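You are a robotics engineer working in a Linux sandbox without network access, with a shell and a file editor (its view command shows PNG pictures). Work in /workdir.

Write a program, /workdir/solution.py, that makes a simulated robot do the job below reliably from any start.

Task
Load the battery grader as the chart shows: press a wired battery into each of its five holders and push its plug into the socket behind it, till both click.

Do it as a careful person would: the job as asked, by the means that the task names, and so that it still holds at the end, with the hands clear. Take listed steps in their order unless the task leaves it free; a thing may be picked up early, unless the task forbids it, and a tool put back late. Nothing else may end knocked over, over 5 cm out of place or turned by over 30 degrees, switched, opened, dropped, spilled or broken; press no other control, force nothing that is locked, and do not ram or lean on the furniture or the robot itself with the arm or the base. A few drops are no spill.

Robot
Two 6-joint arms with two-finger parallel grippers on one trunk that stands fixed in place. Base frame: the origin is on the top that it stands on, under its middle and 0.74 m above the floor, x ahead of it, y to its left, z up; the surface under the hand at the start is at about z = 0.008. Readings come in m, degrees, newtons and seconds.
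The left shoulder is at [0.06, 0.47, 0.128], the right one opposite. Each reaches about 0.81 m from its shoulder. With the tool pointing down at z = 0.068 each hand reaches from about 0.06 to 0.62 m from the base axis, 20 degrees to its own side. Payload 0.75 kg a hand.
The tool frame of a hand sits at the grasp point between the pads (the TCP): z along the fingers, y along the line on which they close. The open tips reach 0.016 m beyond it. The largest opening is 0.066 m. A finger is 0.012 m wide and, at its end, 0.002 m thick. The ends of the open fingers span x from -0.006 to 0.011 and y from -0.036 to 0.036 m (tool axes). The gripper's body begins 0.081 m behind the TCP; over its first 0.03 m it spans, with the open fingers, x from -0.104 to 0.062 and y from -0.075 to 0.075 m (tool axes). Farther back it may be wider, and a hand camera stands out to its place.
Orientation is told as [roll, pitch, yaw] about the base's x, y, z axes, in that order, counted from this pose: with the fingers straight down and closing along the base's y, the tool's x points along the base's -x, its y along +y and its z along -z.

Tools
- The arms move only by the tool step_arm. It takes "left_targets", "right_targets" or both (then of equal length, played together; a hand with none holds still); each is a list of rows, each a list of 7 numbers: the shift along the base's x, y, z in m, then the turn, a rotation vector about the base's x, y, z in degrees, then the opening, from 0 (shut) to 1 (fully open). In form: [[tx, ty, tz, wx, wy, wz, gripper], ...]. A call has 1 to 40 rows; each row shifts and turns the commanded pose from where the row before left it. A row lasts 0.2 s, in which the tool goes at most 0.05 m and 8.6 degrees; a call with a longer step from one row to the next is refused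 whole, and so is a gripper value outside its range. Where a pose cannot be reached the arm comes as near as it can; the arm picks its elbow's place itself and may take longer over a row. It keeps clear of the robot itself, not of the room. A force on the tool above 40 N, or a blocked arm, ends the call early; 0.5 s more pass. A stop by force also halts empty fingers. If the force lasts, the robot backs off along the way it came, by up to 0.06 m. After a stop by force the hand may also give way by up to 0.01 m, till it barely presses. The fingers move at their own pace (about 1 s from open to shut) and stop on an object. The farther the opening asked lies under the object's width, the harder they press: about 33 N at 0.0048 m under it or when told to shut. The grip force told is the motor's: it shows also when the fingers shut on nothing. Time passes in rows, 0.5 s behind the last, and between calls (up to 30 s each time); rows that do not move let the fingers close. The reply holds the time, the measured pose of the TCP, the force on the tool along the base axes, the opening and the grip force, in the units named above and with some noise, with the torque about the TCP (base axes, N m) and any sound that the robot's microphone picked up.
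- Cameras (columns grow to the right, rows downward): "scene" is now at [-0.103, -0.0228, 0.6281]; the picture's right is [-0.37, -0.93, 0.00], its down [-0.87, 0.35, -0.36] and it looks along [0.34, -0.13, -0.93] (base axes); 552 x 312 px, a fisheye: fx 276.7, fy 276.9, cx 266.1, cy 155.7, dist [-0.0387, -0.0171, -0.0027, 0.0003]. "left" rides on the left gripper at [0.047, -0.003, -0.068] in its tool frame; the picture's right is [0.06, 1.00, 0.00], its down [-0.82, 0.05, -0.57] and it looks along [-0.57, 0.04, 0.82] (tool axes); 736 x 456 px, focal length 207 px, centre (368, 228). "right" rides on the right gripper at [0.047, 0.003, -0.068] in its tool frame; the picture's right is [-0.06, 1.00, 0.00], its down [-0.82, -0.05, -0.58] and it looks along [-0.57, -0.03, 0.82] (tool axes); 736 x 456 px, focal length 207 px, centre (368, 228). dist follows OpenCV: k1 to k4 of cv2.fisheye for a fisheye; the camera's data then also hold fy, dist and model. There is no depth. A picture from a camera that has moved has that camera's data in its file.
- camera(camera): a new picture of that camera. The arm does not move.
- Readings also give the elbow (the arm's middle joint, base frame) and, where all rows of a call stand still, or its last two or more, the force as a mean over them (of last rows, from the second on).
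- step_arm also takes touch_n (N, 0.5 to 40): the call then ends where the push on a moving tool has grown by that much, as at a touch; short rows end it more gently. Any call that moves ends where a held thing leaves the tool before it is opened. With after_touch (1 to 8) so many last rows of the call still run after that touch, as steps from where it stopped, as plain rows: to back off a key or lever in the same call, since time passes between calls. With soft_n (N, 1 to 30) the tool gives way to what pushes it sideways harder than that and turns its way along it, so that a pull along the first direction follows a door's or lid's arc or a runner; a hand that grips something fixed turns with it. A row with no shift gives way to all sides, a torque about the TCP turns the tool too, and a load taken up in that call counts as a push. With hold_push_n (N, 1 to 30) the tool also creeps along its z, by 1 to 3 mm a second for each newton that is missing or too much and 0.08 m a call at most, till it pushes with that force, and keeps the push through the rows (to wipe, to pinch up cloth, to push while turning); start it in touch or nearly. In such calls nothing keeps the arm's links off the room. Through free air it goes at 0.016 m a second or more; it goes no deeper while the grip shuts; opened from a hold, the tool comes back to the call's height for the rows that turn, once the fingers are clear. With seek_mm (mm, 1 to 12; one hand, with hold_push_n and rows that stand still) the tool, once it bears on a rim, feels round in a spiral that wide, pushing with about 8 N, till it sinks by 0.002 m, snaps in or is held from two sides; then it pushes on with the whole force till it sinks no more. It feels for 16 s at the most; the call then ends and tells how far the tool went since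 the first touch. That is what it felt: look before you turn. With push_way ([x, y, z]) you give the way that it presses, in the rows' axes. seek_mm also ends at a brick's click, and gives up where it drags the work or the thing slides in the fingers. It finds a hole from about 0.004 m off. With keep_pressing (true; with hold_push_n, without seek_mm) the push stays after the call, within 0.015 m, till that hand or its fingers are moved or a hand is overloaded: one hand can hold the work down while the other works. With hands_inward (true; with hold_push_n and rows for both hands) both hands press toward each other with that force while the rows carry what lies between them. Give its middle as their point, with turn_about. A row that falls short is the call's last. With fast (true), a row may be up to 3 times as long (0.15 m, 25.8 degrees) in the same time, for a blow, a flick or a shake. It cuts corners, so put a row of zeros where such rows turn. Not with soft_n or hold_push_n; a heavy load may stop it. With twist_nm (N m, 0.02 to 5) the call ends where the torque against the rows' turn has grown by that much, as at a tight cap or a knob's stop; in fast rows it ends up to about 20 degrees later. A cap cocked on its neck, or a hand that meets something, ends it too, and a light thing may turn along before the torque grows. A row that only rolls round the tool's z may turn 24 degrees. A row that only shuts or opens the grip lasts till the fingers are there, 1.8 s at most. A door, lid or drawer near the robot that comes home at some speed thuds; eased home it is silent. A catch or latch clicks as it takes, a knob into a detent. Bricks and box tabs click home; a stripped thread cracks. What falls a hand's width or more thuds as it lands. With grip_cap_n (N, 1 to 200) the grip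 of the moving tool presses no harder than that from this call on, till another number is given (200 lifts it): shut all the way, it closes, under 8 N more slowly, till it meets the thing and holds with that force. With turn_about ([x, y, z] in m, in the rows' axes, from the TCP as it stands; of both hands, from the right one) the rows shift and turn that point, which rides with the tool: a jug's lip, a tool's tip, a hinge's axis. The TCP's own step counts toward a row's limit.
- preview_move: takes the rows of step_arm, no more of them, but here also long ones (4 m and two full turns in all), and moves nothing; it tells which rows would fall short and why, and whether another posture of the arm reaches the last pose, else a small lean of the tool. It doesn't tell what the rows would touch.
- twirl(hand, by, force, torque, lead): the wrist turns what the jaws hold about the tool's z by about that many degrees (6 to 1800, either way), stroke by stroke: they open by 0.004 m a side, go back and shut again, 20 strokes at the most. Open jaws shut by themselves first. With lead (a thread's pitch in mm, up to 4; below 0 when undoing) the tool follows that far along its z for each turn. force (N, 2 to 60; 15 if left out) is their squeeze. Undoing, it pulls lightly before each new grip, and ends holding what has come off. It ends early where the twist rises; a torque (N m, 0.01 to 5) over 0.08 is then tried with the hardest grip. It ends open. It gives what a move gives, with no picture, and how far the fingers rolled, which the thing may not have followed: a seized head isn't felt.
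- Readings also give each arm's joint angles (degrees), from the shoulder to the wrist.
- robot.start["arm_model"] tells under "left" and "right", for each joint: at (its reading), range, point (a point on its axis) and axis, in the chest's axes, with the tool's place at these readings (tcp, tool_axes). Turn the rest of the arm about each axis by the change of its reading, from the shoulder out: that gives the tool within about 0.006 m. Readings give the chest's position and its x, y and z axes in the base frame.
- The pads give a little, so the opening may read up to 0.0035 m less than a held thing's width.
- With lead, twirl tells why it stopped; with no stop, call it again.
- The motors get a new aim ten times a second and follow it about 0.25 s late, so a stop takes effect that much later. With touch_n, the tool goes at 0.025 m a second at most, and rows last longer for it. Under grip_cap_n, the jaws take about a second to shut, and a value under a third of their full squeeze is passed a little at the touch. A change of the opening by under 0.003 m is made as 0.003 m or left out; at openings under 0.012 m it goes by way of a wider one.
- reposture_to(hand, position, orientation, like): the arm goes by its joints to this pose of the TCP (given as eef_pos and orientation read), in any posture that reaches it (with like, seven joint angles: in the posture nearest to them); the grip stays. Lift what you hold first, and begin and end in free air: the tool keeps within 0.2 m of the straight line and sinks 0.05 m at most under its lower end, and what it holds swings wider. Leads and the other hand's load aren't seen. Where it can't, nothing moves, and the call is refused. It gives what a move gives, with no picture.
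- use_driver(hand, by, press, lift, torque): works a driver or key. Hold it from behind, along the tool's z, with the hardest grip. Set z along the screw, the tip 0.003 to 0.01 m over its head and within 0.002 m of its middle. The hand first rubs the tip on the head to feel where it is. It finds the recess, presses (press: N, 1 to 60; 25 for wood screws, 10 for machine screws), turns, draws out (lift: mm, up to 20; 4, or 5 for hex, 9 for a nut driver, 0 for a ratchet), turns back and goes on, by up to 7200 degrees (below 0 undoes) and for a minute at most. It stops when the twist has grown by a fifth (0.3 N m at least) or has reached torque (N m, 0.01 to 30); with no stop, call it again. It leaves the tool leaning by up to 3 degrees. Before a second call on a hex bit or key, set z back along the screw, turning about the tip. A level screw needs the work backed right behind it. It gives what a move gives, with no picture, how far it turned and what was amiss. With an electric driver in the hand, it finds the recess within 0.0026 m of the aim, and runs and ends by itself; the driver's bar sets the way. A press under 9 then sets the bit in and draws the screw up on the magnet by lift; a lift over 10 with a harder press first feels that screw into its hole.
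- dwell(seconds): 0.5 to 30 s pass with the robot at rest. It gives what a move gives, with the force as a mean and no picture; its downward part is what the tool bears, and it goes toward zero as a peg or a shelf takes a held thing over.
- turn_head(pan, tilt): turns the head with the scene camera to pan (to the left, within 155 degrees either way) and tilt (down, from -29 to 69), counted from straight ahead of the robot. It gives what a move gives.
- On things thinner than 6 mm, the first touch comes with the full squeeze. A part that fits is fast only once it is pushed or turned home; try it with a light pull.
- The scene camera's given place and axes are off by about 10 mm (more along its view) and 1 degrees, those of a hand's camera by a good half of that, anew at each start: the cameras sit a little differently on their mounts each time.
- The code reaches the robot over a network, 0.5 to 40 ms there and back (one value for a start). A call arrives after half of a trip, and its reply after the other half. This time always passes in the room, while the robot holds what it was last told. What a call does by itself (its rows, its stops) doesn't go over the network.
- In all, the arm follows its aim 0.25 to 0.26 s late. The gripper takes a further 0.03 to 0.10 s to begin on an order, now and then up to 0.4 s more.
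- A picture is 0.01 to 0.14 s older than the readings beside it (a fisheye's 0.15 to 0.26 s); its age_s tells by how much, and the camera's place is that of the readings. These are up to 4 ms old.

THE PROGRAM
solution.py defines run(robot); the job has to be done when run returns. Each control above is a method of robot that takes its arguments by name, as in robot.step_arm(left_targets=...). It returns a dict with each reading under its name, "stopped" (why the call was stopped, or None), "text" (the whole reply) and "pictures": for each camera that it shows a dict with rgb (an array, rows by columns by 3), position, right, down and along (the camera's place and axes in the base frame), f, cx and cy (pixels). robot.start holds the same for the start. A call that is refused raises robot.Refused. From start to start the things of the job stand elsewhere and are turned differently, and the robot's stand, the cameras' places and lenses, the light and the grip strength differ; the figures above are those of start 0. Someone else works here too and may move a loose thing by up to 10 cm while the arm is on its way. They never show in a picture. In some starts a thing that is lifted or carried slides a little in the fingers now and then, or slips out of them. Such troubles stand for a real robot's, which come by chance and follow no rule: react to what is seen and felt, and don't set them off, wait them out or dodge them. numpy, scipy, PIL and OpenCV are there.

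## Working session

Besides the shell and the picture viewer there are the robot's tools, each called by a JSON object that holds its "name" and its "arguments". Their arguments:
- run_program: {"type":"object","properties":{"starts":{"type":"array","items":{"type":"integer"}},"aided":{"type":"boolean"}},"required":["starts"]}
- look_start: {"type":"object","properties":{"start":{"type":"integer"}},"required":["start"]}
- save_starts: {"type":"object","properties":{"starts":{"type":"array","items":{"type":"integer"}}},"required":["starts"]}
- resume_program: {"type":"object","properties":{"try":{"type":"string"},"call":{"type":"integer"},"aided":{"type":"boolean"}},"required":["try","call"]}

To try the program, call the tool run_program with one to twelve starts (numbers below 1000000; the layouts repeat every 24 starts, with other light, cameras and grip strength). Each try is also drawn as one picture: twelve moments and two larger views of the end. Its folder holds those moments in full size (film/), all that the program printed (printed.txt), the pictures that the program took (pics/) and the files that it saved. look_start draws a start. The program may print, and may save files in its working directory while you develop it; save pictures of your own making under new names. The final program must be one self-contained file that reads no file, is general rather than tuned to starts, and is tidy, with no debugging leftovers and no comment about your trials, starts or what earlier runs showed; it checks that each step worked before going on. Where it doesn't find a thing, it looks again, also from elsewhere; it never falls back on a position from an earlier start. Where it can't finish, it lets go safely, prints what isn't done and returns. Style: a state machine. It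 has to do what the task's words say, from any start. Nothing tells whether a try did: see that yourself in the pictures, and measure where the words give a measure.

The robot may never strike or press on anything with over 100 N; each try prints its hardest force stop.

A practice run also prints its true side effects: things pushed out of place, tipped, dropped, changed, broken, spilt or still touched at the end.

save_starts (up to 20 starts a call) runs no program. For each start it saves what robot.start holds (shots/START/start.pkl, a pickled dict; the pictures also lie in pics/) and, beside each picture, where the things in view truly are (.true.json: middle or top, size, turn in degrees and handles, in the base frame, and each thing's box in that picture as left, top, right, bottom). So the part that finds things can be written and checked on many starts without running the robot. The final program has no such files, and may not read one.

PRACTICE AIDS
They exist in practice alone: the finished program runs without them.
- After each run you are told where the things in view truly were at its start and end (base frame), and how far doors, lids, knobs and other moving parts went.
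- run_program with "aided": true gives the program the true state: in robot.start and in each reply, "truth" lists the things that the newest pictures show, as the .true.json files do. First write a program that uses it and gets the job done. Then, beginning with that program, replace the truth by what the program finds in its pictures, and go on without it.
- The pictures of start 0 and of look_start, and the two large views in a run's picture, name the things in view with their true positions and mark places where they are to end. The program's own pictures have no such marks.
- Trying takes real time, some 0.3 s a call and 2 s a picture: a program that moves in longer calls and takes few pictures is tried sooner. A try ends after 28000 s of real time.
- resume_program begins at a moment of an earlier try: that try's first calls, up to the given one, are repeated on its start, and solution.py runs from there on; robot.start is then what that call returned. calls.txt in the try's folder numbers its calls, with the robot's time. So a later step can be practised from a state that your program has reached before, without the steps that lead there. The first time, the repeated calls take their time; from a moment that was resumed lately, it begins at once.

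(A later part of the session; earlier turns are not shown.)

```bash
cd /workdir && ls -la . src dev runs && cat src/a_head.py src/b_vision.py
```

```text
.:
total 68
drwxr-xr-x  9 agent agent  4096 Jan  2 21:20 .
drwxr-xr-x 22 root  root   4096 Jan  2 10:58 ..
drwxr-xr-x  2 agent agent  4096 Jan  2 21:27 __pycache__
drwxr-xr-x  2 agent agent  4096 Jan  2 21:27 dev
-rw-r--r--  1 agent agent   515 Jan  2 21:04 dump.py
drwxr-xr-x  2 agent agent  4096 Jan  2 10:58 pics
drwxr-xr-x  9 agent agent  4096 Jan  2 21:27 runs
drwxr-xr-x 26 agent agent  4096 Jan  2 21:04 shots
-rw-r--r--  1 agent agent 27454 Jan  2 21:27 solution.py
drwxr-xr-x  2 agent agent  4096 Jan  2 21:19 src
drwxr-xr-x  3 agent agent  4096 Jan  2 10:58 start0

dev:
total 72
drwxr-xr-x 2 agent agent 4096 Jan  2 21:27 .
drwxr-xr-x 9 agent agent 4096 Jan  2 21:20 ..
-rw-r--r-- 1 agent agent 1483 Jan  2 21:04 base.py
-rw-r--r-- 1 agent agent  902 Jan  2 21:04 e1.py
-rw-r--r-- 1 agent agent 1464 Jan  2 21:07 e2.py
-rw-r--r-- 1 agent agent 1939 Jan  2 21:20 e3.py
-rw-r--r-- 1 agent agent  831 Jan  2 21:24 e4.py
-rw-r--r-- 1 agent agent 1098 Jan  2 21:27 e5.py
-rw-r--r-- 1 agent agent 5606 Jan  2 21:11 fit0.py
-rw-r--r-- 1 agent agent 3033 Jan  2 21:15 fit1.py
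-rw-r--r-- 1 agent agent 3583 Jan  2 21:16 fit2.py
-rw-r--r-- 1 agent agent 1949 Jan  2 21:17 fit3.py
-rw-r--r-- 1 agent agent  657 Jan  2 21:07 geo.py
-rwxr-xr-x 1 agent agent  124 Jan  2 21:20 mk.sh
-rw-r--r-- 1 agent agent  884 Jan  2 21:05 mont.py
-rw-r--r-- 1 agent agent  856 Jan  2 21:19 t1.py
-rw-r--r-- 1 agent agent 2326 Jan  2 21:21 x_common.py

runs:
total 36
drwxr-xr-x 9 agent agent 4096 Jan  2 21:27 .
drwxr-xr-x 9 agent agent 4096 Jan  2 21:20 ..
drwxr-xr-x 3 agent agent 4096 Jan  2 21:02 002_start1
drwxr-xr-x 4 agent agent 4096 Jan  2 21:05 004_start0
drwxr-xr-x 4 agent agent 4096 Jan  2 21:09 005_start7
drwxr-xr-x 4 agent agent 4096 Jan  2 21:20 006_start0
drwxr-xr-x 4 agent agent 4096 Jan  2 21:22 007_start0
drwxr-xr-x 4 agent agent 4096 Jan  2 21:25 008_start3
drwxr-xr-x 4 agent agent 4096 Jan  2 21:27 009_start21

src:
total 36
drwxr-xr-x 2 agent agent  4096 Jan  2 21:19 .
drwxr-xr-x 9 agent agent  4096 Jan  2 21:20 ..
-rw-r--r-- 1 agent agent  2601 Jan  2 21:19 a_head.py
-rw-r--r-- 1 agent agent 11738 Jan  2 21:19 b_vision.py
-rw-r--r-- 1 agent agent  9691 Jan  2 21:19 c_arm.py
"""Load the battery grader: a battery into each holder, its plug into the socket behind.

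Lengths are in metres and angles in radians unless a name says otherwise. "World" is the
grader's frame: its origin lies on the bench under the middle holder, x points to the sockets.
"""
import cv2
import numpy as np
from scipy import ndimage
from scipy.spatial.transform import Rotation

DEG = np.pi / 180
MM = 0.001

# The grader.
CHANNEL_Y = 0.066 * np.arange(2, -3, -1)
PLATE_Z = 0.008
HOLDER_HALF = (0.0378, 0.0138)
HOLDER_Z = 0.011
PANEL_X = 0.1247
SOCKET_Z = 0.0335
MARK_HALF = (0.01365, 0.0101)
HOLE_HALF = (0.0048, 0.0029)

# A wired battery. The x axes of battery and plug point away from the battery's free end.
CELL_HALF = 0.0325
CELL_R = 0.009

# The fingers, in the tool frame: the middle of their end edges, and their largest opening.
TIP = np.array([0.0035, 0.0, 0.016])
FULL_OPENING = 0.066


# ---------------------------------------------------------------------------- geometry

def rot(vector):
    """Rotation matrix of a rotation vector."""
    return cv2.Rodrigues(np.asarray(vector, float))[0]


def rotvec(matrix):
    return Rotation.from_matrix(matrix[:3, :3]).as_rotvec()


def pose(turn=None, place=(0, 0, 0)):
    out = np.eye(4)
    if turn is not None:
        out[:3, :3] = turn
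    out[:3, 3] = place
    return out


def inv(frame):
    return pose(frame[:3, :3].T, -frame[:3, :3].T @ frame[:3, 3])


def apply(frame, points):
    return np.asarray(points, float) @ frame[:3, :3].T + frame[:3, 3]


def shifted(frame, x=0.0, y=0.0, z=0.0):
    return pose(frame[:3, :3], frame[:3, 3] + (x, y, z))


def nudged(frame, step):
    """The frame turned about its origin by step[:3] and shifted by step[3:], in outer axes."""
    return pose(rot(step[:3]) @ frame[:3, :3], frame[:3, 3] + step[3:])


def between(start, end):
    """The step that nudges start into end."""
    return np.r_[rotvec(end[:3, :3] @ start[:3, :3].T), end[:3, 3] - start[:3, 3]]


def flat_pose(place, yaw):
    return pose(rot((0, 0, yaw)), place)


def heading(frame):
    return np.arctan2(frame[1, 0], frame[0, 0])


def wrap(angle):
    return (angle + np.pi) % (2 * np.pi) - np.pi


def unit(vectors):
    return vectors / np.maximum(np.linalg.norm(vectors, axis=-1, keepdims=True), 1e-12)


def tip_pose(place, yaw=0.0, tilt=0.0, roll=0.0):
    """Tool pose with the fingertips at place, facing along yaw, the fingers tilted forward."""
    turn = rot((0, 0, yaw)) @ rot((roll, 0, 0)) @ rot((0, -tilt, 0)) @ np.diag([-1.0, 1.0, -1.0])
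    return pose(turn, np.asarray(place, float) - turn @ TIP)


# ---------------------------------------------------------------------------- pictures

class View:
    """A picture with its lens, and the colour layers that the edge fits use."""

    def __init__(self, picture):
        self.rgb = np.asarray(picture["rgb"], np.float32)
        self.focal = np.array([picture["f"], picture.get("fy", picture["f"])])
        self.centre = np.array([picture["cx"], picture["cy"]]) - 0.5
        self.fisheye = picture.get("dist") if picture.get("model") == "fisheye" else None
        axes = np.stack([picture[name] for name in ("right", "down", "along")], axis=1)
        self.told = pose(Rotation.from_matrix(axes).as_matrix(), picture["position"])
        self.camera = None
        self.smooth = cv2.GaussianBlur(self.rgb, (0, 0), 0.7)

    def pixels(self, points):
        """Where points of the camera's frame show in the picture."""
        flat = points[..., :2] / np.maximum(points[..., 2:], 1e-4)
        if self.fisheye is not None:
            radius = np.maximum(np.linalg.norm(flat, axis=-1, keepdims=True), 1e-9)
            angle = np.arctan(radius)
            bend = 1 + sum(k * angle ** (2 * i + 2) for i, k in enumerate(self.fisheye))
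            flat = flat * angle * bend / radius
        return flat * self.focal + self.centre

    def colours(self, pixels):
        """The colours at a grid of pixel positions; black outside of the picture."""
        grid = np.clip(pixels, -9, 9999).astype(np.float32)
        return cv2.remap(self.smooth, grid[..., 0], grid[..., 1], cv2.INTER_LINEAR)

    def contains(self, pixels, margin=3):
        size = np.array(self.rgb.shape[1::-1])
        return np.all((pixels > margin) & (pixels < size - 1 - margin), axis=-1)

    def plan(self, middle, half, height, step):
        """The level plane at that height as seen from above, and the place of each pixel."""
        xs, ys = (m + np.arange(-h, h + step / 2, step) for m, h in zip(middle, half))
        places = np.stack(np.meshgrid(xs, ys, indexing="ij"), axis=-1)
        points = np.dstack([places, np.full(places.shape[:2], height)])
        return self.colours(self.pixels(apply(inv(self.camera), points))), places


def grey(rgb):
    return rgb.mean(axis=-1)


def blueness(rgb):
    return (rgb[..., 2] - rgb[..., 0]) / (grey(rgb) + 20)


def yellowness(rgb):
    return ((rgb[..., 0] + rgb[..., 1]) / 2 - rgb[..., 2]) / (grey(rgb) + 20)


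def redness(rgb):
    return (rgb[..., 0] - rgb[..., 1]) / (grey(rgb) + 20)


# Kinds of edges: colour weights that rise outward, and a test of the colours inside and outside.
DARK, YELLOW, BLUE, WHITE = range(4)
EDGE_WEIGHTS = np.array([[1 / 3, 1 / 3, 1 / 3], [-0.5, -0.5, 1], [1, 0, -1], [-0.2, -0.3, -0.5]])
EDGE_TESTS = (
    lambda inside, outside: (grey(inside) < 0.7 * grey(outside)) & (blueness(inside) < 0.35),
    lambda inside, outside: (yellowness(inside) > 0.4) & (grey(outside) > 0.7 * grey(inside)),
    lambda inside, outside: (blueness(inside) > 0.4) & (blueness(outside) < 0.6 * blueness(inside)),
    lambda inside, outside: grey(inside) > grey(outside) + 4,
)


def sampled(segments):
    """Edge points with direction, outward side and kind, from (from, to, outward, kind, count)."""
    rows = [np.r_[np.add(a, t * np.subtract(b, a)), np.subtract(b, a), outward, kind]
            for a, b, outward, kind, count in segments for t in (np.arange(count) + 0.5) / count]
    return np.array(rows)


def find_edges(view, edges, seen, reach):
    """Look across each edge point for its edge: which were found, where, and the normals."""
    points = apply(seen, edges[:, :3])
    here = view.pixels(points)
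    along, outward = (view.pixels(points + 1e-4 * unit(edges[:, i:i + 3]) @ seen[:3, :3].T) - here
                      for i in (3, 6))
    along = unit(along)
    normal = along[:, ::-1] * (1, -1)
    normal *= np.where(np.sum(normal * outward, axis=1) < 0, -1, 1)[:, None]
    kind = edges[:, 9].astype(int)
    offsets = np.arange(-reach - 2.5, reach + 2.6, 0.5)
    line = here[:, None] + normal[:, None] * offsets[:, None]
    strips = [view.colours(line + side * along[:, None]) for side in (-1, 0, 1)]
    colours = sum(strips) / 3
    level = np.einsum("nkc,nc->nk", colours, EDGE_WEIGHTS[kind])
    rise = level[:, 2:] - level[:, :-2]
    before, peak, after = rise[:, 3:-5], rise[:, 4:-4], rise[:, 5:-3]
    crosswise = np.einsum("nkc,nc->nk", strips[2] - strips[0], EDGE_WEIGHTS[kind])[:, 5:-5] / 2
    good = (peak >= before) & (peak > after) & (peak > 2.5) & (np.abs(crosswise) < 0.6 * peak + 1)
    for index, test in enumerate(EDGE_TESTS):
        rows = kind == index
        good[rows] &= test(colours[rows, 1:-9], colours[rows, 9:-1])
    best = np.argmax(good * peak / (1 + (offsets[5:-5] / reach) ** 2), axis=1)
    pick = np.arange(len(best)), best
    bend = np.minimum(before[pick] - 2 * peak[pick] + after[pick], -1e-6)
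    offset = offsets[5:-5][best] + np.clip(0.25 * (before[pick] - after[pick]) / bend, -0.5, 0.5)
    found = good[pick] & (points[:, 2] > 0.015) & view.contains(here, reach / 2 + 3)
    return found, here + normal * offset[:, None], normal


class Fit:
    """A model laid onto its edges in a picture.

    The model's frame is given in a reference frame, in which the camera stands at `camera`.
    `spread` holds the doubt of the guess, as standard deviations of a nudge in the model's axes.
    """

    def __init__(self, view, outline, camera, guess, spread, reaches, pivot=(0, 0, 0)):
        start = inv(camera) @ guess
        prior = np.diag(1 / np.square(spread))
        step = np.zeros(6)
        for reach in reaches:
            seen = start @ self._motion(step, pivot)
            edges = outline(inv(seen)[:3, 3])
            found, target, normal = find_edges(view, edges, seen, reach)
            points, target, normal = edges[found, :3], target[found], normal[found]
            scale = max(reach / 5, 0.4)
            for _ in range(4):
                seen = start @ self._motion(step, pivot)
                local = apply(seen, points)
                miss = np.sum((view.pixels(local) - target) * normal, axis=1)
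                lateral = normal * view.focal / local[:, 2:]
                depth = -np.sum(lateral * local[:, :2], axis=1) / local[:, 2]
                slope = np.c_[lateral, depth] @ seen[:3, :3]
                jacobian = np.c_[np.cross(points - pivot, slope), slope]
                weight = 1 / (1 + (miss / scale) ** 2) / (1.5 * scale) ** 2
                self.information = jacobian.T @ (jacobian * weight[:, None]) + prior
                step -= np.linalg.solve(self.information, jacobian.T @ (weight * miss) + prior @ step)
        self.step = step
        self.pose = guess @ self._motion(step, pivot)
        self.matched = edges[found][np.abs(miss) < 0.8]
        self.count = len(self.matched)
        self.doubt = np.sqrt(np.diag(np.linalg.inv(self.information)))

    @staticmethod
    def _motion(step, pivot):
        turn = rot(step[:3])
        return pose(turn, pivot + step[3:] - turn @ pivot)


def grader_outline(eye):
    """The outlines of the holders' bases, of the sockets' yellow marks and of their holes."""
    half_x, half_y = HOLDER_HALF
    segments = []
    for y in CHANNEL_Y:
        for side in (1, -1):
            edge = y + side * half_y
            z = PLATE_Z if side * (eye[1] - edge) > 0 else HOLDER_Z
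            segments.append(((-0.018, edge, z), (0.018, edge, z), (0, side, 0), DARK, 7))
            end = side * half_x
            if side * (eye[0] - end) > 0:
                segments.append(((end, y - 0.011, PLATE_Z), (end, y + 0.011, PLATE_Z), (side, 0, 0), DARK, 6))
            for (wide, high), kind, count in ((MARK_HALF, YELLOW, 5), (HOLE_HALF, DARK, 2)):
                for sense in (np.array([0, 1, 0]), np.array([0, 0, 1])):
                    middle = np.array([PANEL_X, y, SOCKET_Z]) + side * sense * (0, wide, high)
                    run = 0.75 * (1 - sense) * (0, wide, high)
                    segments.append((middle - run, middle + run, side * sense, kind, count))
    return sampled(segments)


def finger_outline(width):
    """The outlines of both fingers' ends at that opening, in the tool frame."""
    far, near = np.array([-1.4, -0.2, 16.2]), np.array([8.5, -0.2, 16.0])
    lines = ((far, (-13.0, 3.0, -14.3), (0, -1, 0), 12), (far, near, (0, -1, 0), 6),
             ((8.5, 1.4, 16.0), (12.9, 9.9, -4.2), (1, 1, 0), 10))
    segments = []
    for mirror in (np.array([1, 1, 1]), np.array([1, -1, 1])):
        for a, b, outward, count in lines:
            a, b = ((np.multiply(p, MM) + (0, width / 2, 0)) * mirror for p in (a, b))
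            segments.append((a + 0.12 * (b - a), b - 0.12 * (b - a), outward * mirror, DARK, count))
    edges = sampled(segments)
    return lambda eye: edges


def cell_outline(eye):
    """The outline of a battery as seen from eye."""
    toward = np.arctan2(eye[2], eye[1])
    spread = np.arccos(min(CELL_R / np.hypot(eye[1], eye[2]), 0.99))
    axis = np.array([1.0, 0, 0])
    segments = []
    for side in (1, -1):
        angle = toward + side * spread
        out = np.array([0, np.cos(angle), np.sin(angle)])
        segments.append((CELL_R * out - 0.029 * axis, CELL_R * out + 0.029 * axis, out, BLUE, 20))
        facing = side * eye[0] > CELL_HALF
        for angle in toward + np.pi * facing + np.linspace(-1, 1, 9):
            out = np.array([0, np.cos(angle), np.sin(angle)])
            rim = (CELL_R - 0.0003) * out + side * (CELL_HALF - 0.0003) * axis
            run = 1e-4 * np.cross(axis, out)
            segments.append((rim - run, rim + run, out if facing else side * axis, BLUE, 1))
    return sampled(segments)


def blobs(mask, places):
    """Middle, direction, length and width of each patch of a plan's mask."""
    labels, count = ndimage.label(mask)
    found = []
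    for index, box in enumerate(ndimage.find_objects(labels)):
        points = places[box][labels[box] == index + 1]
        if len(points) > 12:
            values, vectors = np.linalg.eigh(np.cov(points.T))
            width, length = np.sqrt(12 * np.maximum(values, 0))
            found.append((points.mean(axis=0), np.arctan2(vectors[1, 1], vectors[0, 1]), length, width))
    return found


def find_holder_row(view, middle, half):
    """Middle, yaw and apparent scale of the row of five holders in view.camera's frame, or None."""
    rgb, places = view.plan(middle, half, HOLDER_Z, 1.5 * MM)
    level = grey(rgb)
    dark = (level < 0.55 * ndimage.maximum_filter(ndimage.uniform_filter(level, 5), 25))
    spots = np.array([b[0] for b in blobs(dark & (blueness(rgb) < 0.35), places)
                      if 0.06 < b[2] < 0.105 and 0.02 < b[3] < 0.048]).reshape(-1, 2)
    best = None
    for first in spots:
        for last in spots:
            span = first - last
            scale = np.linalg.norm(span) / np.ptp(CHANNEL_Y)
            if not 0.85 < scale < 1.18 or span[1] < 2 * abs(span[0]):
                continue
            row = last + np.linspace(0, 1, 5)[:, None] * span
            miss = np.linalg.norm(row[:, None] - spots, axis=2).min(axis=1).max()
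            beside = view.colours(view.pixels(apply(inv(view.camera), np.c_[
                row - (0.05 * scale, 0), np.full(5, PLATE_Z)])[None]))
            if miss < 0.008 and np.median(grey(beside)) > 50 and (best is None or row[2, 0] < best[0][0]):
                best = row[2], np.arctan2(-span[0], span[1]), scale
    return best


def righted(camera, row):
    """The camera's world pose that puts a row of holders, seen from `camera`, where it belongs."""
    middle, yaw, scale = row
    world = inv(flat_pose((*middle, HOLDER_Z), yaw)) @ camera
    return pose(world[:3, :3], world[:3, 3] / scale + (0, 0, HOLDER_Z))
```

```bash
cd /workdir && cat src/c_arm.py dev/mk.sh dev/x_common.py dev/e3.py dev/mont.py
```

```text
# ---------------------------------------------------------------------------- arms

class Chain:
    """The kinematics of an arm, in the base frame."""

    def __init__(self, model, chest):
        self.used = [i for i, (low, high) in enumerate(model["range"]) if high > low]
        self.axes = unit(np.array(model["axis"])[self.used]) @ chest[:3, :3].T
        self.points = apply(chest, np.array(model["point"])[self.used])
        self.zero = np.array(model["at"])[self.used] * DEG
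        self.limits = np.array(model["range"])[self.used] * DEG
        turn = Rotation.from_matrix(np.array(model["tool_axes"]).T).as_matrix()
        self.tool = chest @ pose(turn, model["tcp"])
        self.shoulder = self.points[1]
        self.wrist = apply(inv(self.tool), self.points[4])
        self.length = np.linalg.norm(np.diff(self.points[[1, 2, 4]], axis=0), axis=1).sum()

    def forward(self, joints, point=None):
        """The tool's pose, and how each joint nudges it (or a point of it)."""
        frame, axes, points = np.eye(4), [], []
        for axis, place, angle in zip(self.axes, self.points, joints - self.zero):
            axes.append(frame[:3, :3] @ axis)
            points.append(apply(frame, place))
            turn = rot(axis * angle)
            frame = frame @ pose(turn, place - turn @ place)
        frame = frame @ self.tool
        point = frame[:3, 3] if point is None else apply(frame, point)
        return frame, np.hstack([axes, np.cross(axes, point - np.array(points))]).T

    def inverse(self, target, joints):
        """The joint angles for a tool pose in the posture of `joints`, or None."""
        for _ in range(30):
            frame, jacobian = self.forward(joints)
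            miss = between(frame, target)
            if np.abs(miss).max() < 2e-5:
                return joints
            step = np.linalg.solve(jacobian.T @ jacobian + 1e-6 * np.eye(6), jacobian.T @ miss)
            joints = joints + step / max(1, np.abs(step).max() / 0.4)
        return None

    def stretch(self, frame):
        """How much of the arm's length the tool pose takes."""
        return np.linalg.norm(apply(frame, self.wrist) - self.shoulder) / self.length


class Hand:
    """An arm with its gripper and camera, moved and read in the world frame.

    The readings are off by the joints' zero errors and by the camera's mount. These and the
    robot's place are estimated from every picture of the grader, by a Kalman filter.
    """

    def __init__(self, robot, side):
        self.robot, self.side, self.reply = robot, side, robot.start
        start = robot.start
        chest = pose(Rotation.from_matrix(np.array(start["chest axes"]).T).as_matrix(), start["chest position"])
        self.chain = Chain(start["arm_model"][side], chest)
        self.command, self.opening = self.reading(), FULL_OPENING
        self.command_joints = self.joints()
        self.mount = inv(self.reading()) @ View(start["pictures"][side]).told
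        self.stand = np.eye(4)
        self.zeros = np.zeros(6)
        self.trim = np.eye(4)
        self.doubt = np.diag(np.square(np.r_[np.array([0.5, 0.5, 0.6, 2.5, 2.5, 3.0]) * DEG,
                                             3 * DEG, 0.03, 0.03, 1 * MM, [0.5 * DEG] * 3]))
        self.slack = np.array([[-0.3], [0.3]]) * np.ones(6) * DEG
        self.sounds = ""

    # Readings.

    def value(self, name):
        return self.reply[f"{self.side}_{name}"]

    def reading(self):
        turn = Rotation.from_euler("xyz", self.value("orientation"), degrees=True).as_matrix()
        return pose(turn @ np.diag([-1.0, 1.0, -1.0]), self.value("eef_pos"))

    def joints(self):
        """The joint angles, to the finer steps of the tool's reading."""
        coarse = np.array(self.value("joint angles"))[self.chain.used] * DEG
        frame, jacobian = self.chain.forward(coarse)
        weights = np.array([1 / (0.1 * DEG)] * 3 + [1 / (0.15 * MM)] * 3)
        rows = np.vstack([jacobian * weights[:, None], np.eye(6) / (0.1 * DEG)])
        miss = np.r_[between(frame, self.reading()) * weights, np.zeros(6)]
        return coarse + np.linalg.lstsq(rows, miss, rcond=None)[0]

    def force(self):
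        return self.stand[:3, :3] @ self.value("force")

    def tool(self):
        """Where the tool truly is."""
        return self.stand @ self.chain.forward(self.joints() + self.zeros)[0] @ self.trim

    def tip(self):
        return apply(self.tool(), TIP)

    def joints_for(self, target, seed=None):
        """The joint readings at which the tool truly is at target, or None."""
        seed = self.command_joints if seed is None else seed
        joints = self.chain.inverse(inv(self.stand) @ target @ inv(self.trim), seed + self.zeros)
        return None if joints is None else joints - self.zeros

    # Pictures.

    def look(self):
        view = View(self.robot.camera(camera=self.side)["pictures"][self.side])
        view.camera = self.tool() @ self.mount
        return view

    def find_mount(self, view):
        """Find the camera's place on the hand from the open fingers. True if that worked."""
        outline = finger_outline(self.value("width"))
        spread = [0.5 * DEG] * 3 + [0.008] * 3
        shifts = 0.007 * (np.indices((3, 3, 3)).reshape(3, -1).T - 1)
        fits = [Fit(view, outline, self.mount, pose(None, shift), spread, (16, 8, 4, 2, 2), TIP)
                for shift in shifts]
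        best = max(fits, key=lambda fit: fit.count)
        if best.count >= 46:
            self.mount = inv(best.pose) @ self.mount
        return best.count >= 46

    def find_grader(self, view, guess=None, reaches=(6, 3, 2)):
        """Correct the hand's pose by the grader in a picture. True if it was seen well enough."""
        camera = view.camera if guess is None else guess
        spread = np.r_[[1 * DEG] * 3, [3 * MM] * 3] * (1 if guess is None else 4)
        fit = Fit(view, grader_outline, camera, np.eye(4), spread, reaches, camera[:3, 3])
        self.last_fit = fit
        if fit.count < 25:
            return False
        view.camera = inv(fit.pose) @ camera
        self._learn(view.camera, np.linalg.inv(fit.information))
        return True

    def _learn(self, camera, noise):
        joints = self.joints()
        noise = noise + np.diag(np.square([0.25 * DEG] * 3 + [0.8 * MM] * 3))
        self.trim = np.eye(4)
        turn = self.stand[:3, :3]
        frame, jacobian = self.chain.forward(joints + self.zeros, self.mount[:3, 3])
        tool = self.stand @ frame
        expected = tool @ self.mount
        slopes = np.zeros((6, 13))
        slopes[:, :6] = np.vstack([turn @ jacobian[:3], turn @ jacobian[3:]])
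        slopes[:, 6] = np.r_[0, 0, 1, np.cross((0, 0, 1), expected[:3, 3] - self.stand[:3, 3])]
        slopes[3:, 7:10] = np.eye(3)
        lever = expected[:3, 3] - apply(tool, TIP)
        slopes[:, 10:] = np.vstack([tool[:3, :3], np.cross(tool[:3, :3].T, lever).T])
        gain = self.doubt @ slopes.T @ np.linalg.inv(slopes @ self.doubt @ slopes.T + noise)
        self.surprise = between(expected, camera)
        change = gain @ self.surprise
        self.doubt = self.doubt - gain @ slopes @ self.doubt
        self.zeros = self.zeros + change[:6]
        self.stand = nudged(self.stand, np.r_[0, 0, change[6:10]])
        self.mount = pose(rot(change[10:]), TIP - rot(change[10:]) @ TIP) @ self.mount
        self.trim = inv(self.tool()) @ camera @ inv(self.mount)

    # Moves.

    def send(self, steps, **options):
        """Run rows, each a nudge of the commanded pose in the base frame."""
        grip = float(np.clip(self.opening / FULL_OPENING, 0, 1))
        rows = [[*map(float, step[3:]), *map(float, step[:3] / DEG), grip] for step in steps]
        self.reply = self.robot.step_arm(**{f"{self.side}_targets": rows}, **options)
        for step in steps:
            self.command = nudged(self.command, step)
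        if self.reply["stopped"]:
            self.command = self.reading()
        joints = self.chain.inverse(self.command, self.joints())
        self.command_joints = self.joints() if joints is None else joints
        return not self.reply["stopped"]

    def steps_to(self, frames, pace):
        """Rows that take the commanded pose through frames, `pace` m a row at the most."""
        steps, last = [], self.command
        for frame in frames:
            step = between(last, frame)
            count = max(1, np.linalg.norm(step[3:]) / pace, np.linalg.norm(step[:3]) / (7.5 * DEG))
            steps += [step / np.ceil(count)] * int(np.ceil(count))
            last = frame
        return steps

    def move(self, *targets, pace=0.035, rest=0, **options):
        """Take the tool through world poses. False if one is out of reach or the move was stopped."""
        before = seed = self.joints()
        frames = []
        for target in targets:
            joints = self.joints_for(target, seed)
            if joints is None:
                return False
            way = np.clip((joints - seed) / (0.1 * DEG), -1, 1)
            lead = self.slack.mean(axis=0) + way * (self.slack[1] - self.slack[0]) / 2
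            frames.append(self.chain.forward(joints + lead)[0])
            before, seed = seed, joints
        steps = self.steps_to(frames, pace) + [np.zeros(6)] * rest
        for first in range(0, len(steps), 40):
            if not self.send(steps[first:first + 40], **options):
                return False
        self.log.append((before, seed, self.command_joints, self.joints()))
        return True

    log = []

    def grip(self, opening, **options):
        self.opening = opening
        self.send([np.zeros(6)], **options)
        return self.value("width")

#!/bin/sh
cd /workdir; cat src/a_head.py src/b_vision.py src/c_arm.py "$@" > solution.py; python3 -m py_compile solution.py
import pickle
np.set_printoptions(suppress=True,precision=4,linewidth=170)
def extra(h):
    return [l for l in h.reply['text'].split('\n') if not l.startswith(('left_','right_','chest','head','time_s')) and 'joints allow' not in l]
def show(h,tag=''):
    T=h.tool(); print(tag,h.side,'tip',h.tip(),'rot',rotvec(T[:3,:3]@np.diag([-1.,1,-1]))/DEG,'F',h.force().round(1),'w',h.value('width'),'g',h.value('grasp_force'),'t',h.reply['time_s'],extra(h))
def setup(robot,sides=('left','right')):
    H={s:Hand(robot,s) for s in('left','right')}
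    for s,h in H.items(): print('mount',h.find_mount(View(robot.start['pictures'][s])))
    v=View(robot.start['pictures']['scene']); v.camera=v.told
    row=find_holder_row(v,(0.28,0),(0.3,0.4)); v.camera=righted(v.camera,row)
    for s,h in H.items():
        h.stand=inv(flat_pose((*row[0],0),row[1]))
    H['right'].move(tip_pose(apply(H['right'].stand,(0.25,-0.36,0.2))))
    for s,h in H.items():
        if s not in sides: continue
        sg=1 if s=='left' else -1
        print(h.move(tip_pose((-0.02,sg*0.12,0.15))))
        w=h.look(); rr=find_holder_row(w,(0,0),(0.12,0.25)); print(rr, h.find_grader(w,righted(w.camera,rr),(8,5,3,2)))
        for T in (tip_pose((0.02,sg*0.12,0.08),-sg*0.5,0.3),tip_pose((0.0,sg*0.10,0.06),0,0),tip_pose((0.06,sg*0.08,0.06),0,0.6)):
            h.move(T); w=h.look(); print(h.find_grader(w,None,(12,6,3,2)),h.last_fit.count,h.surprise[:3]/DEG,h.surprise[3:]/MM,h.zeros/DEG)
        h.move(tip_pose(apply(h.stand,(0.25,sg*0.36,0.2))))
    return H,v
def cells_in(view,middle,half,step):
    rgb,places=view.plan(middle,half,CELL_R,step)
    return [b for b in blobs(blueness(rgb)>0.55,places) if 0.04<b[2]<0.1]
def see_cell(h,guess):
    v=h.look(); b=min(cells_in(v,guess[:2,3],(0.08,0.08),MM),key=lambda b:np.linalg.norm(b[0]-guess[:2,3]))
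    yaw=b[1] if abs(wrap(b[1]-heading(guess)))<np.pi/2 else b[1]+np.pi
    f=Fit(v,cell_outline,v.camera,flat_pose((*b[0],CELL_R),yaw),[1e-4,2*DEG,10*DEG,.005,.005,.004],(6,3,2))
    print('cell',f.count,f.pose[:3,3],heading(f.pose)/DEG,f.step[1]/DEG,'base',apply(inv(h.stand),f.pose[:3,3])); return f.pose
def settle(h,T,n=4,tol=0.0006):
    for i in range(n):
        e=between(h.tool(),T)
        if np.linalg.norm(e[3:])<tol: break
        h.move(T); print('  settle',between(h.tool(),T)[3:]/MM)
def run(robot):
    H,v=setup(robot); h=H['left']; o=H['right']
    cs=[b for b in cells_in(v,(-0.08,0),(0.22,0.55),2*MM)]; print(cs)
    b=min([b for b in cs if b[0][1]>0],key=lambda b:b[0][1]); yaw=b[1] if abs(wrap(b[1]))<np.pi/2 else wrap(b[1]+np.pi)
    C=flat_pose((*b[0],CELL_R),yaw); h.opening=0.04
    for z in (0.09,0.035):
        h.move(tip_pose((*C[:2,3],z),heading(C))); C=see_cell(h,C)
    G=tip_pose((*C[:2,3],0.004),heading(C)); h.move(G,pace=0.015); show(h); settle(h,G); show(h)
    h.grip(0); show(h,'gripped'); 
    held=inv(h.tool())@C
    h.move(shifted(G,z=0.04)); show(h); w=h.look()
    f=Fit(w,cell_outline,h.mount,held,[1e-4,4*DEG,3*DEG,.003,.002,.003],(6,3,2)); print('held',f.count,f.step[:3]/DEG,f.step[3:]/MM,f.pose[:3,3]); held=f.pose
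    o.move(tip_pose((-0.06,-0.12,0.09),np.pi/2,0.6))
    h.move(shifted(G,z=0.19)); h.move(tip_pose((-0.08,0.132,0.19))); show(h); h.look(); o.look(); robot.dwell(seconds=1); o.look()
    h.move(tip_pose((0.0,0.132,0.19))); o.look()
    for z in (0.16,0.12,0.08):
        h.move(tip_pose((0.0,0.132,z))); o.look()
    S=flat_pose((0,0.132,HOLDER_Z+CELL_R),0)
    for i in range(2):
        T=shifted(S,z=0.02)@inv(held); h.move(T); settle(h,T); w=h.look(); print(h.find_grader(w),h.last_fit.count,h.surprise[:3]/DEG,h.surprise[3:]/MM)
        f=Fit(w,cell_outline,h.mount,held,[1e-4,4*DEG,3*DEG,.003,.002,.003],(6,3,2)); print('held',f.count,f.step[:3]/DEG,f.step[3:]/MM,f.pose[:3,3]); held=f.pose
        print('cell at',(h.tool()@held)[:3,3])
    o.look()
    for z in (0.012,0.008,0.004,0,-0.004,-0.008,-0.012,-0.016,-0.02,-0.025,-0.03):
        h.move(shifted(S,z=z)@inv(held),pace=0.004); show(h,'z %g cell %s'%(z,(h.tool()@held)[:3,3]))
        if h.reply['stopped'] or 'click' in h.reply['text']: break
    h.look(); o.look()
    h.move(h.tool()); h.grip(0.035); h.move(shifted(h.tool(),z=0.06)); h.look(); o.look()
    pickle.dump(Hand.log,open('moves.pkl','wb'))
import cv2,sys,numpy as np
# usage: mont.py out cols scale files...   (hand pictures are turned upright)
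out=sys.argv[1]; cols=int(sys.argv[2]); sc=float(sys.argv[3]); ims=[]
for f in sys.argv[4:]:
    crop=None
    if '@' in f: f,c=f.split('@'); crop=[int(x) for x in c.split(',')]
    im=cv2.imread(f)
    if crop: im=im[crop[1]:crop[3],crop[0]:crop[2]]
    if 'left' in f or 'right' in f: im=cv2.rotate(im,cv2.ROTATE_180)
    im=cv2.resize(im,None,fx=sc,fy=sc,interpolation=cv2.INTER_CUBIC if sc>1 else cv2.INTER_AREA)
    cv2.putText(im,f.split('/')[-1][:-4],(5,15),0,0.5,(0,255,255),1); ims.append(im)
H=max(i.shape[0] for i in ims);W=max(i.shape[1] for i in ims)
ims=[cv2.copyMakeBorder(i,0,H-i.shape[0],0,W-i.shape[1],0) for i in ims]
while len(ims)%cols: ims.append(np.zeros_like(ims[0]))
cv2.imwrite(out,np.vstack([np.hstack(ims[i:i+cols]) for i in range(0,len(ims),cols)]))
```

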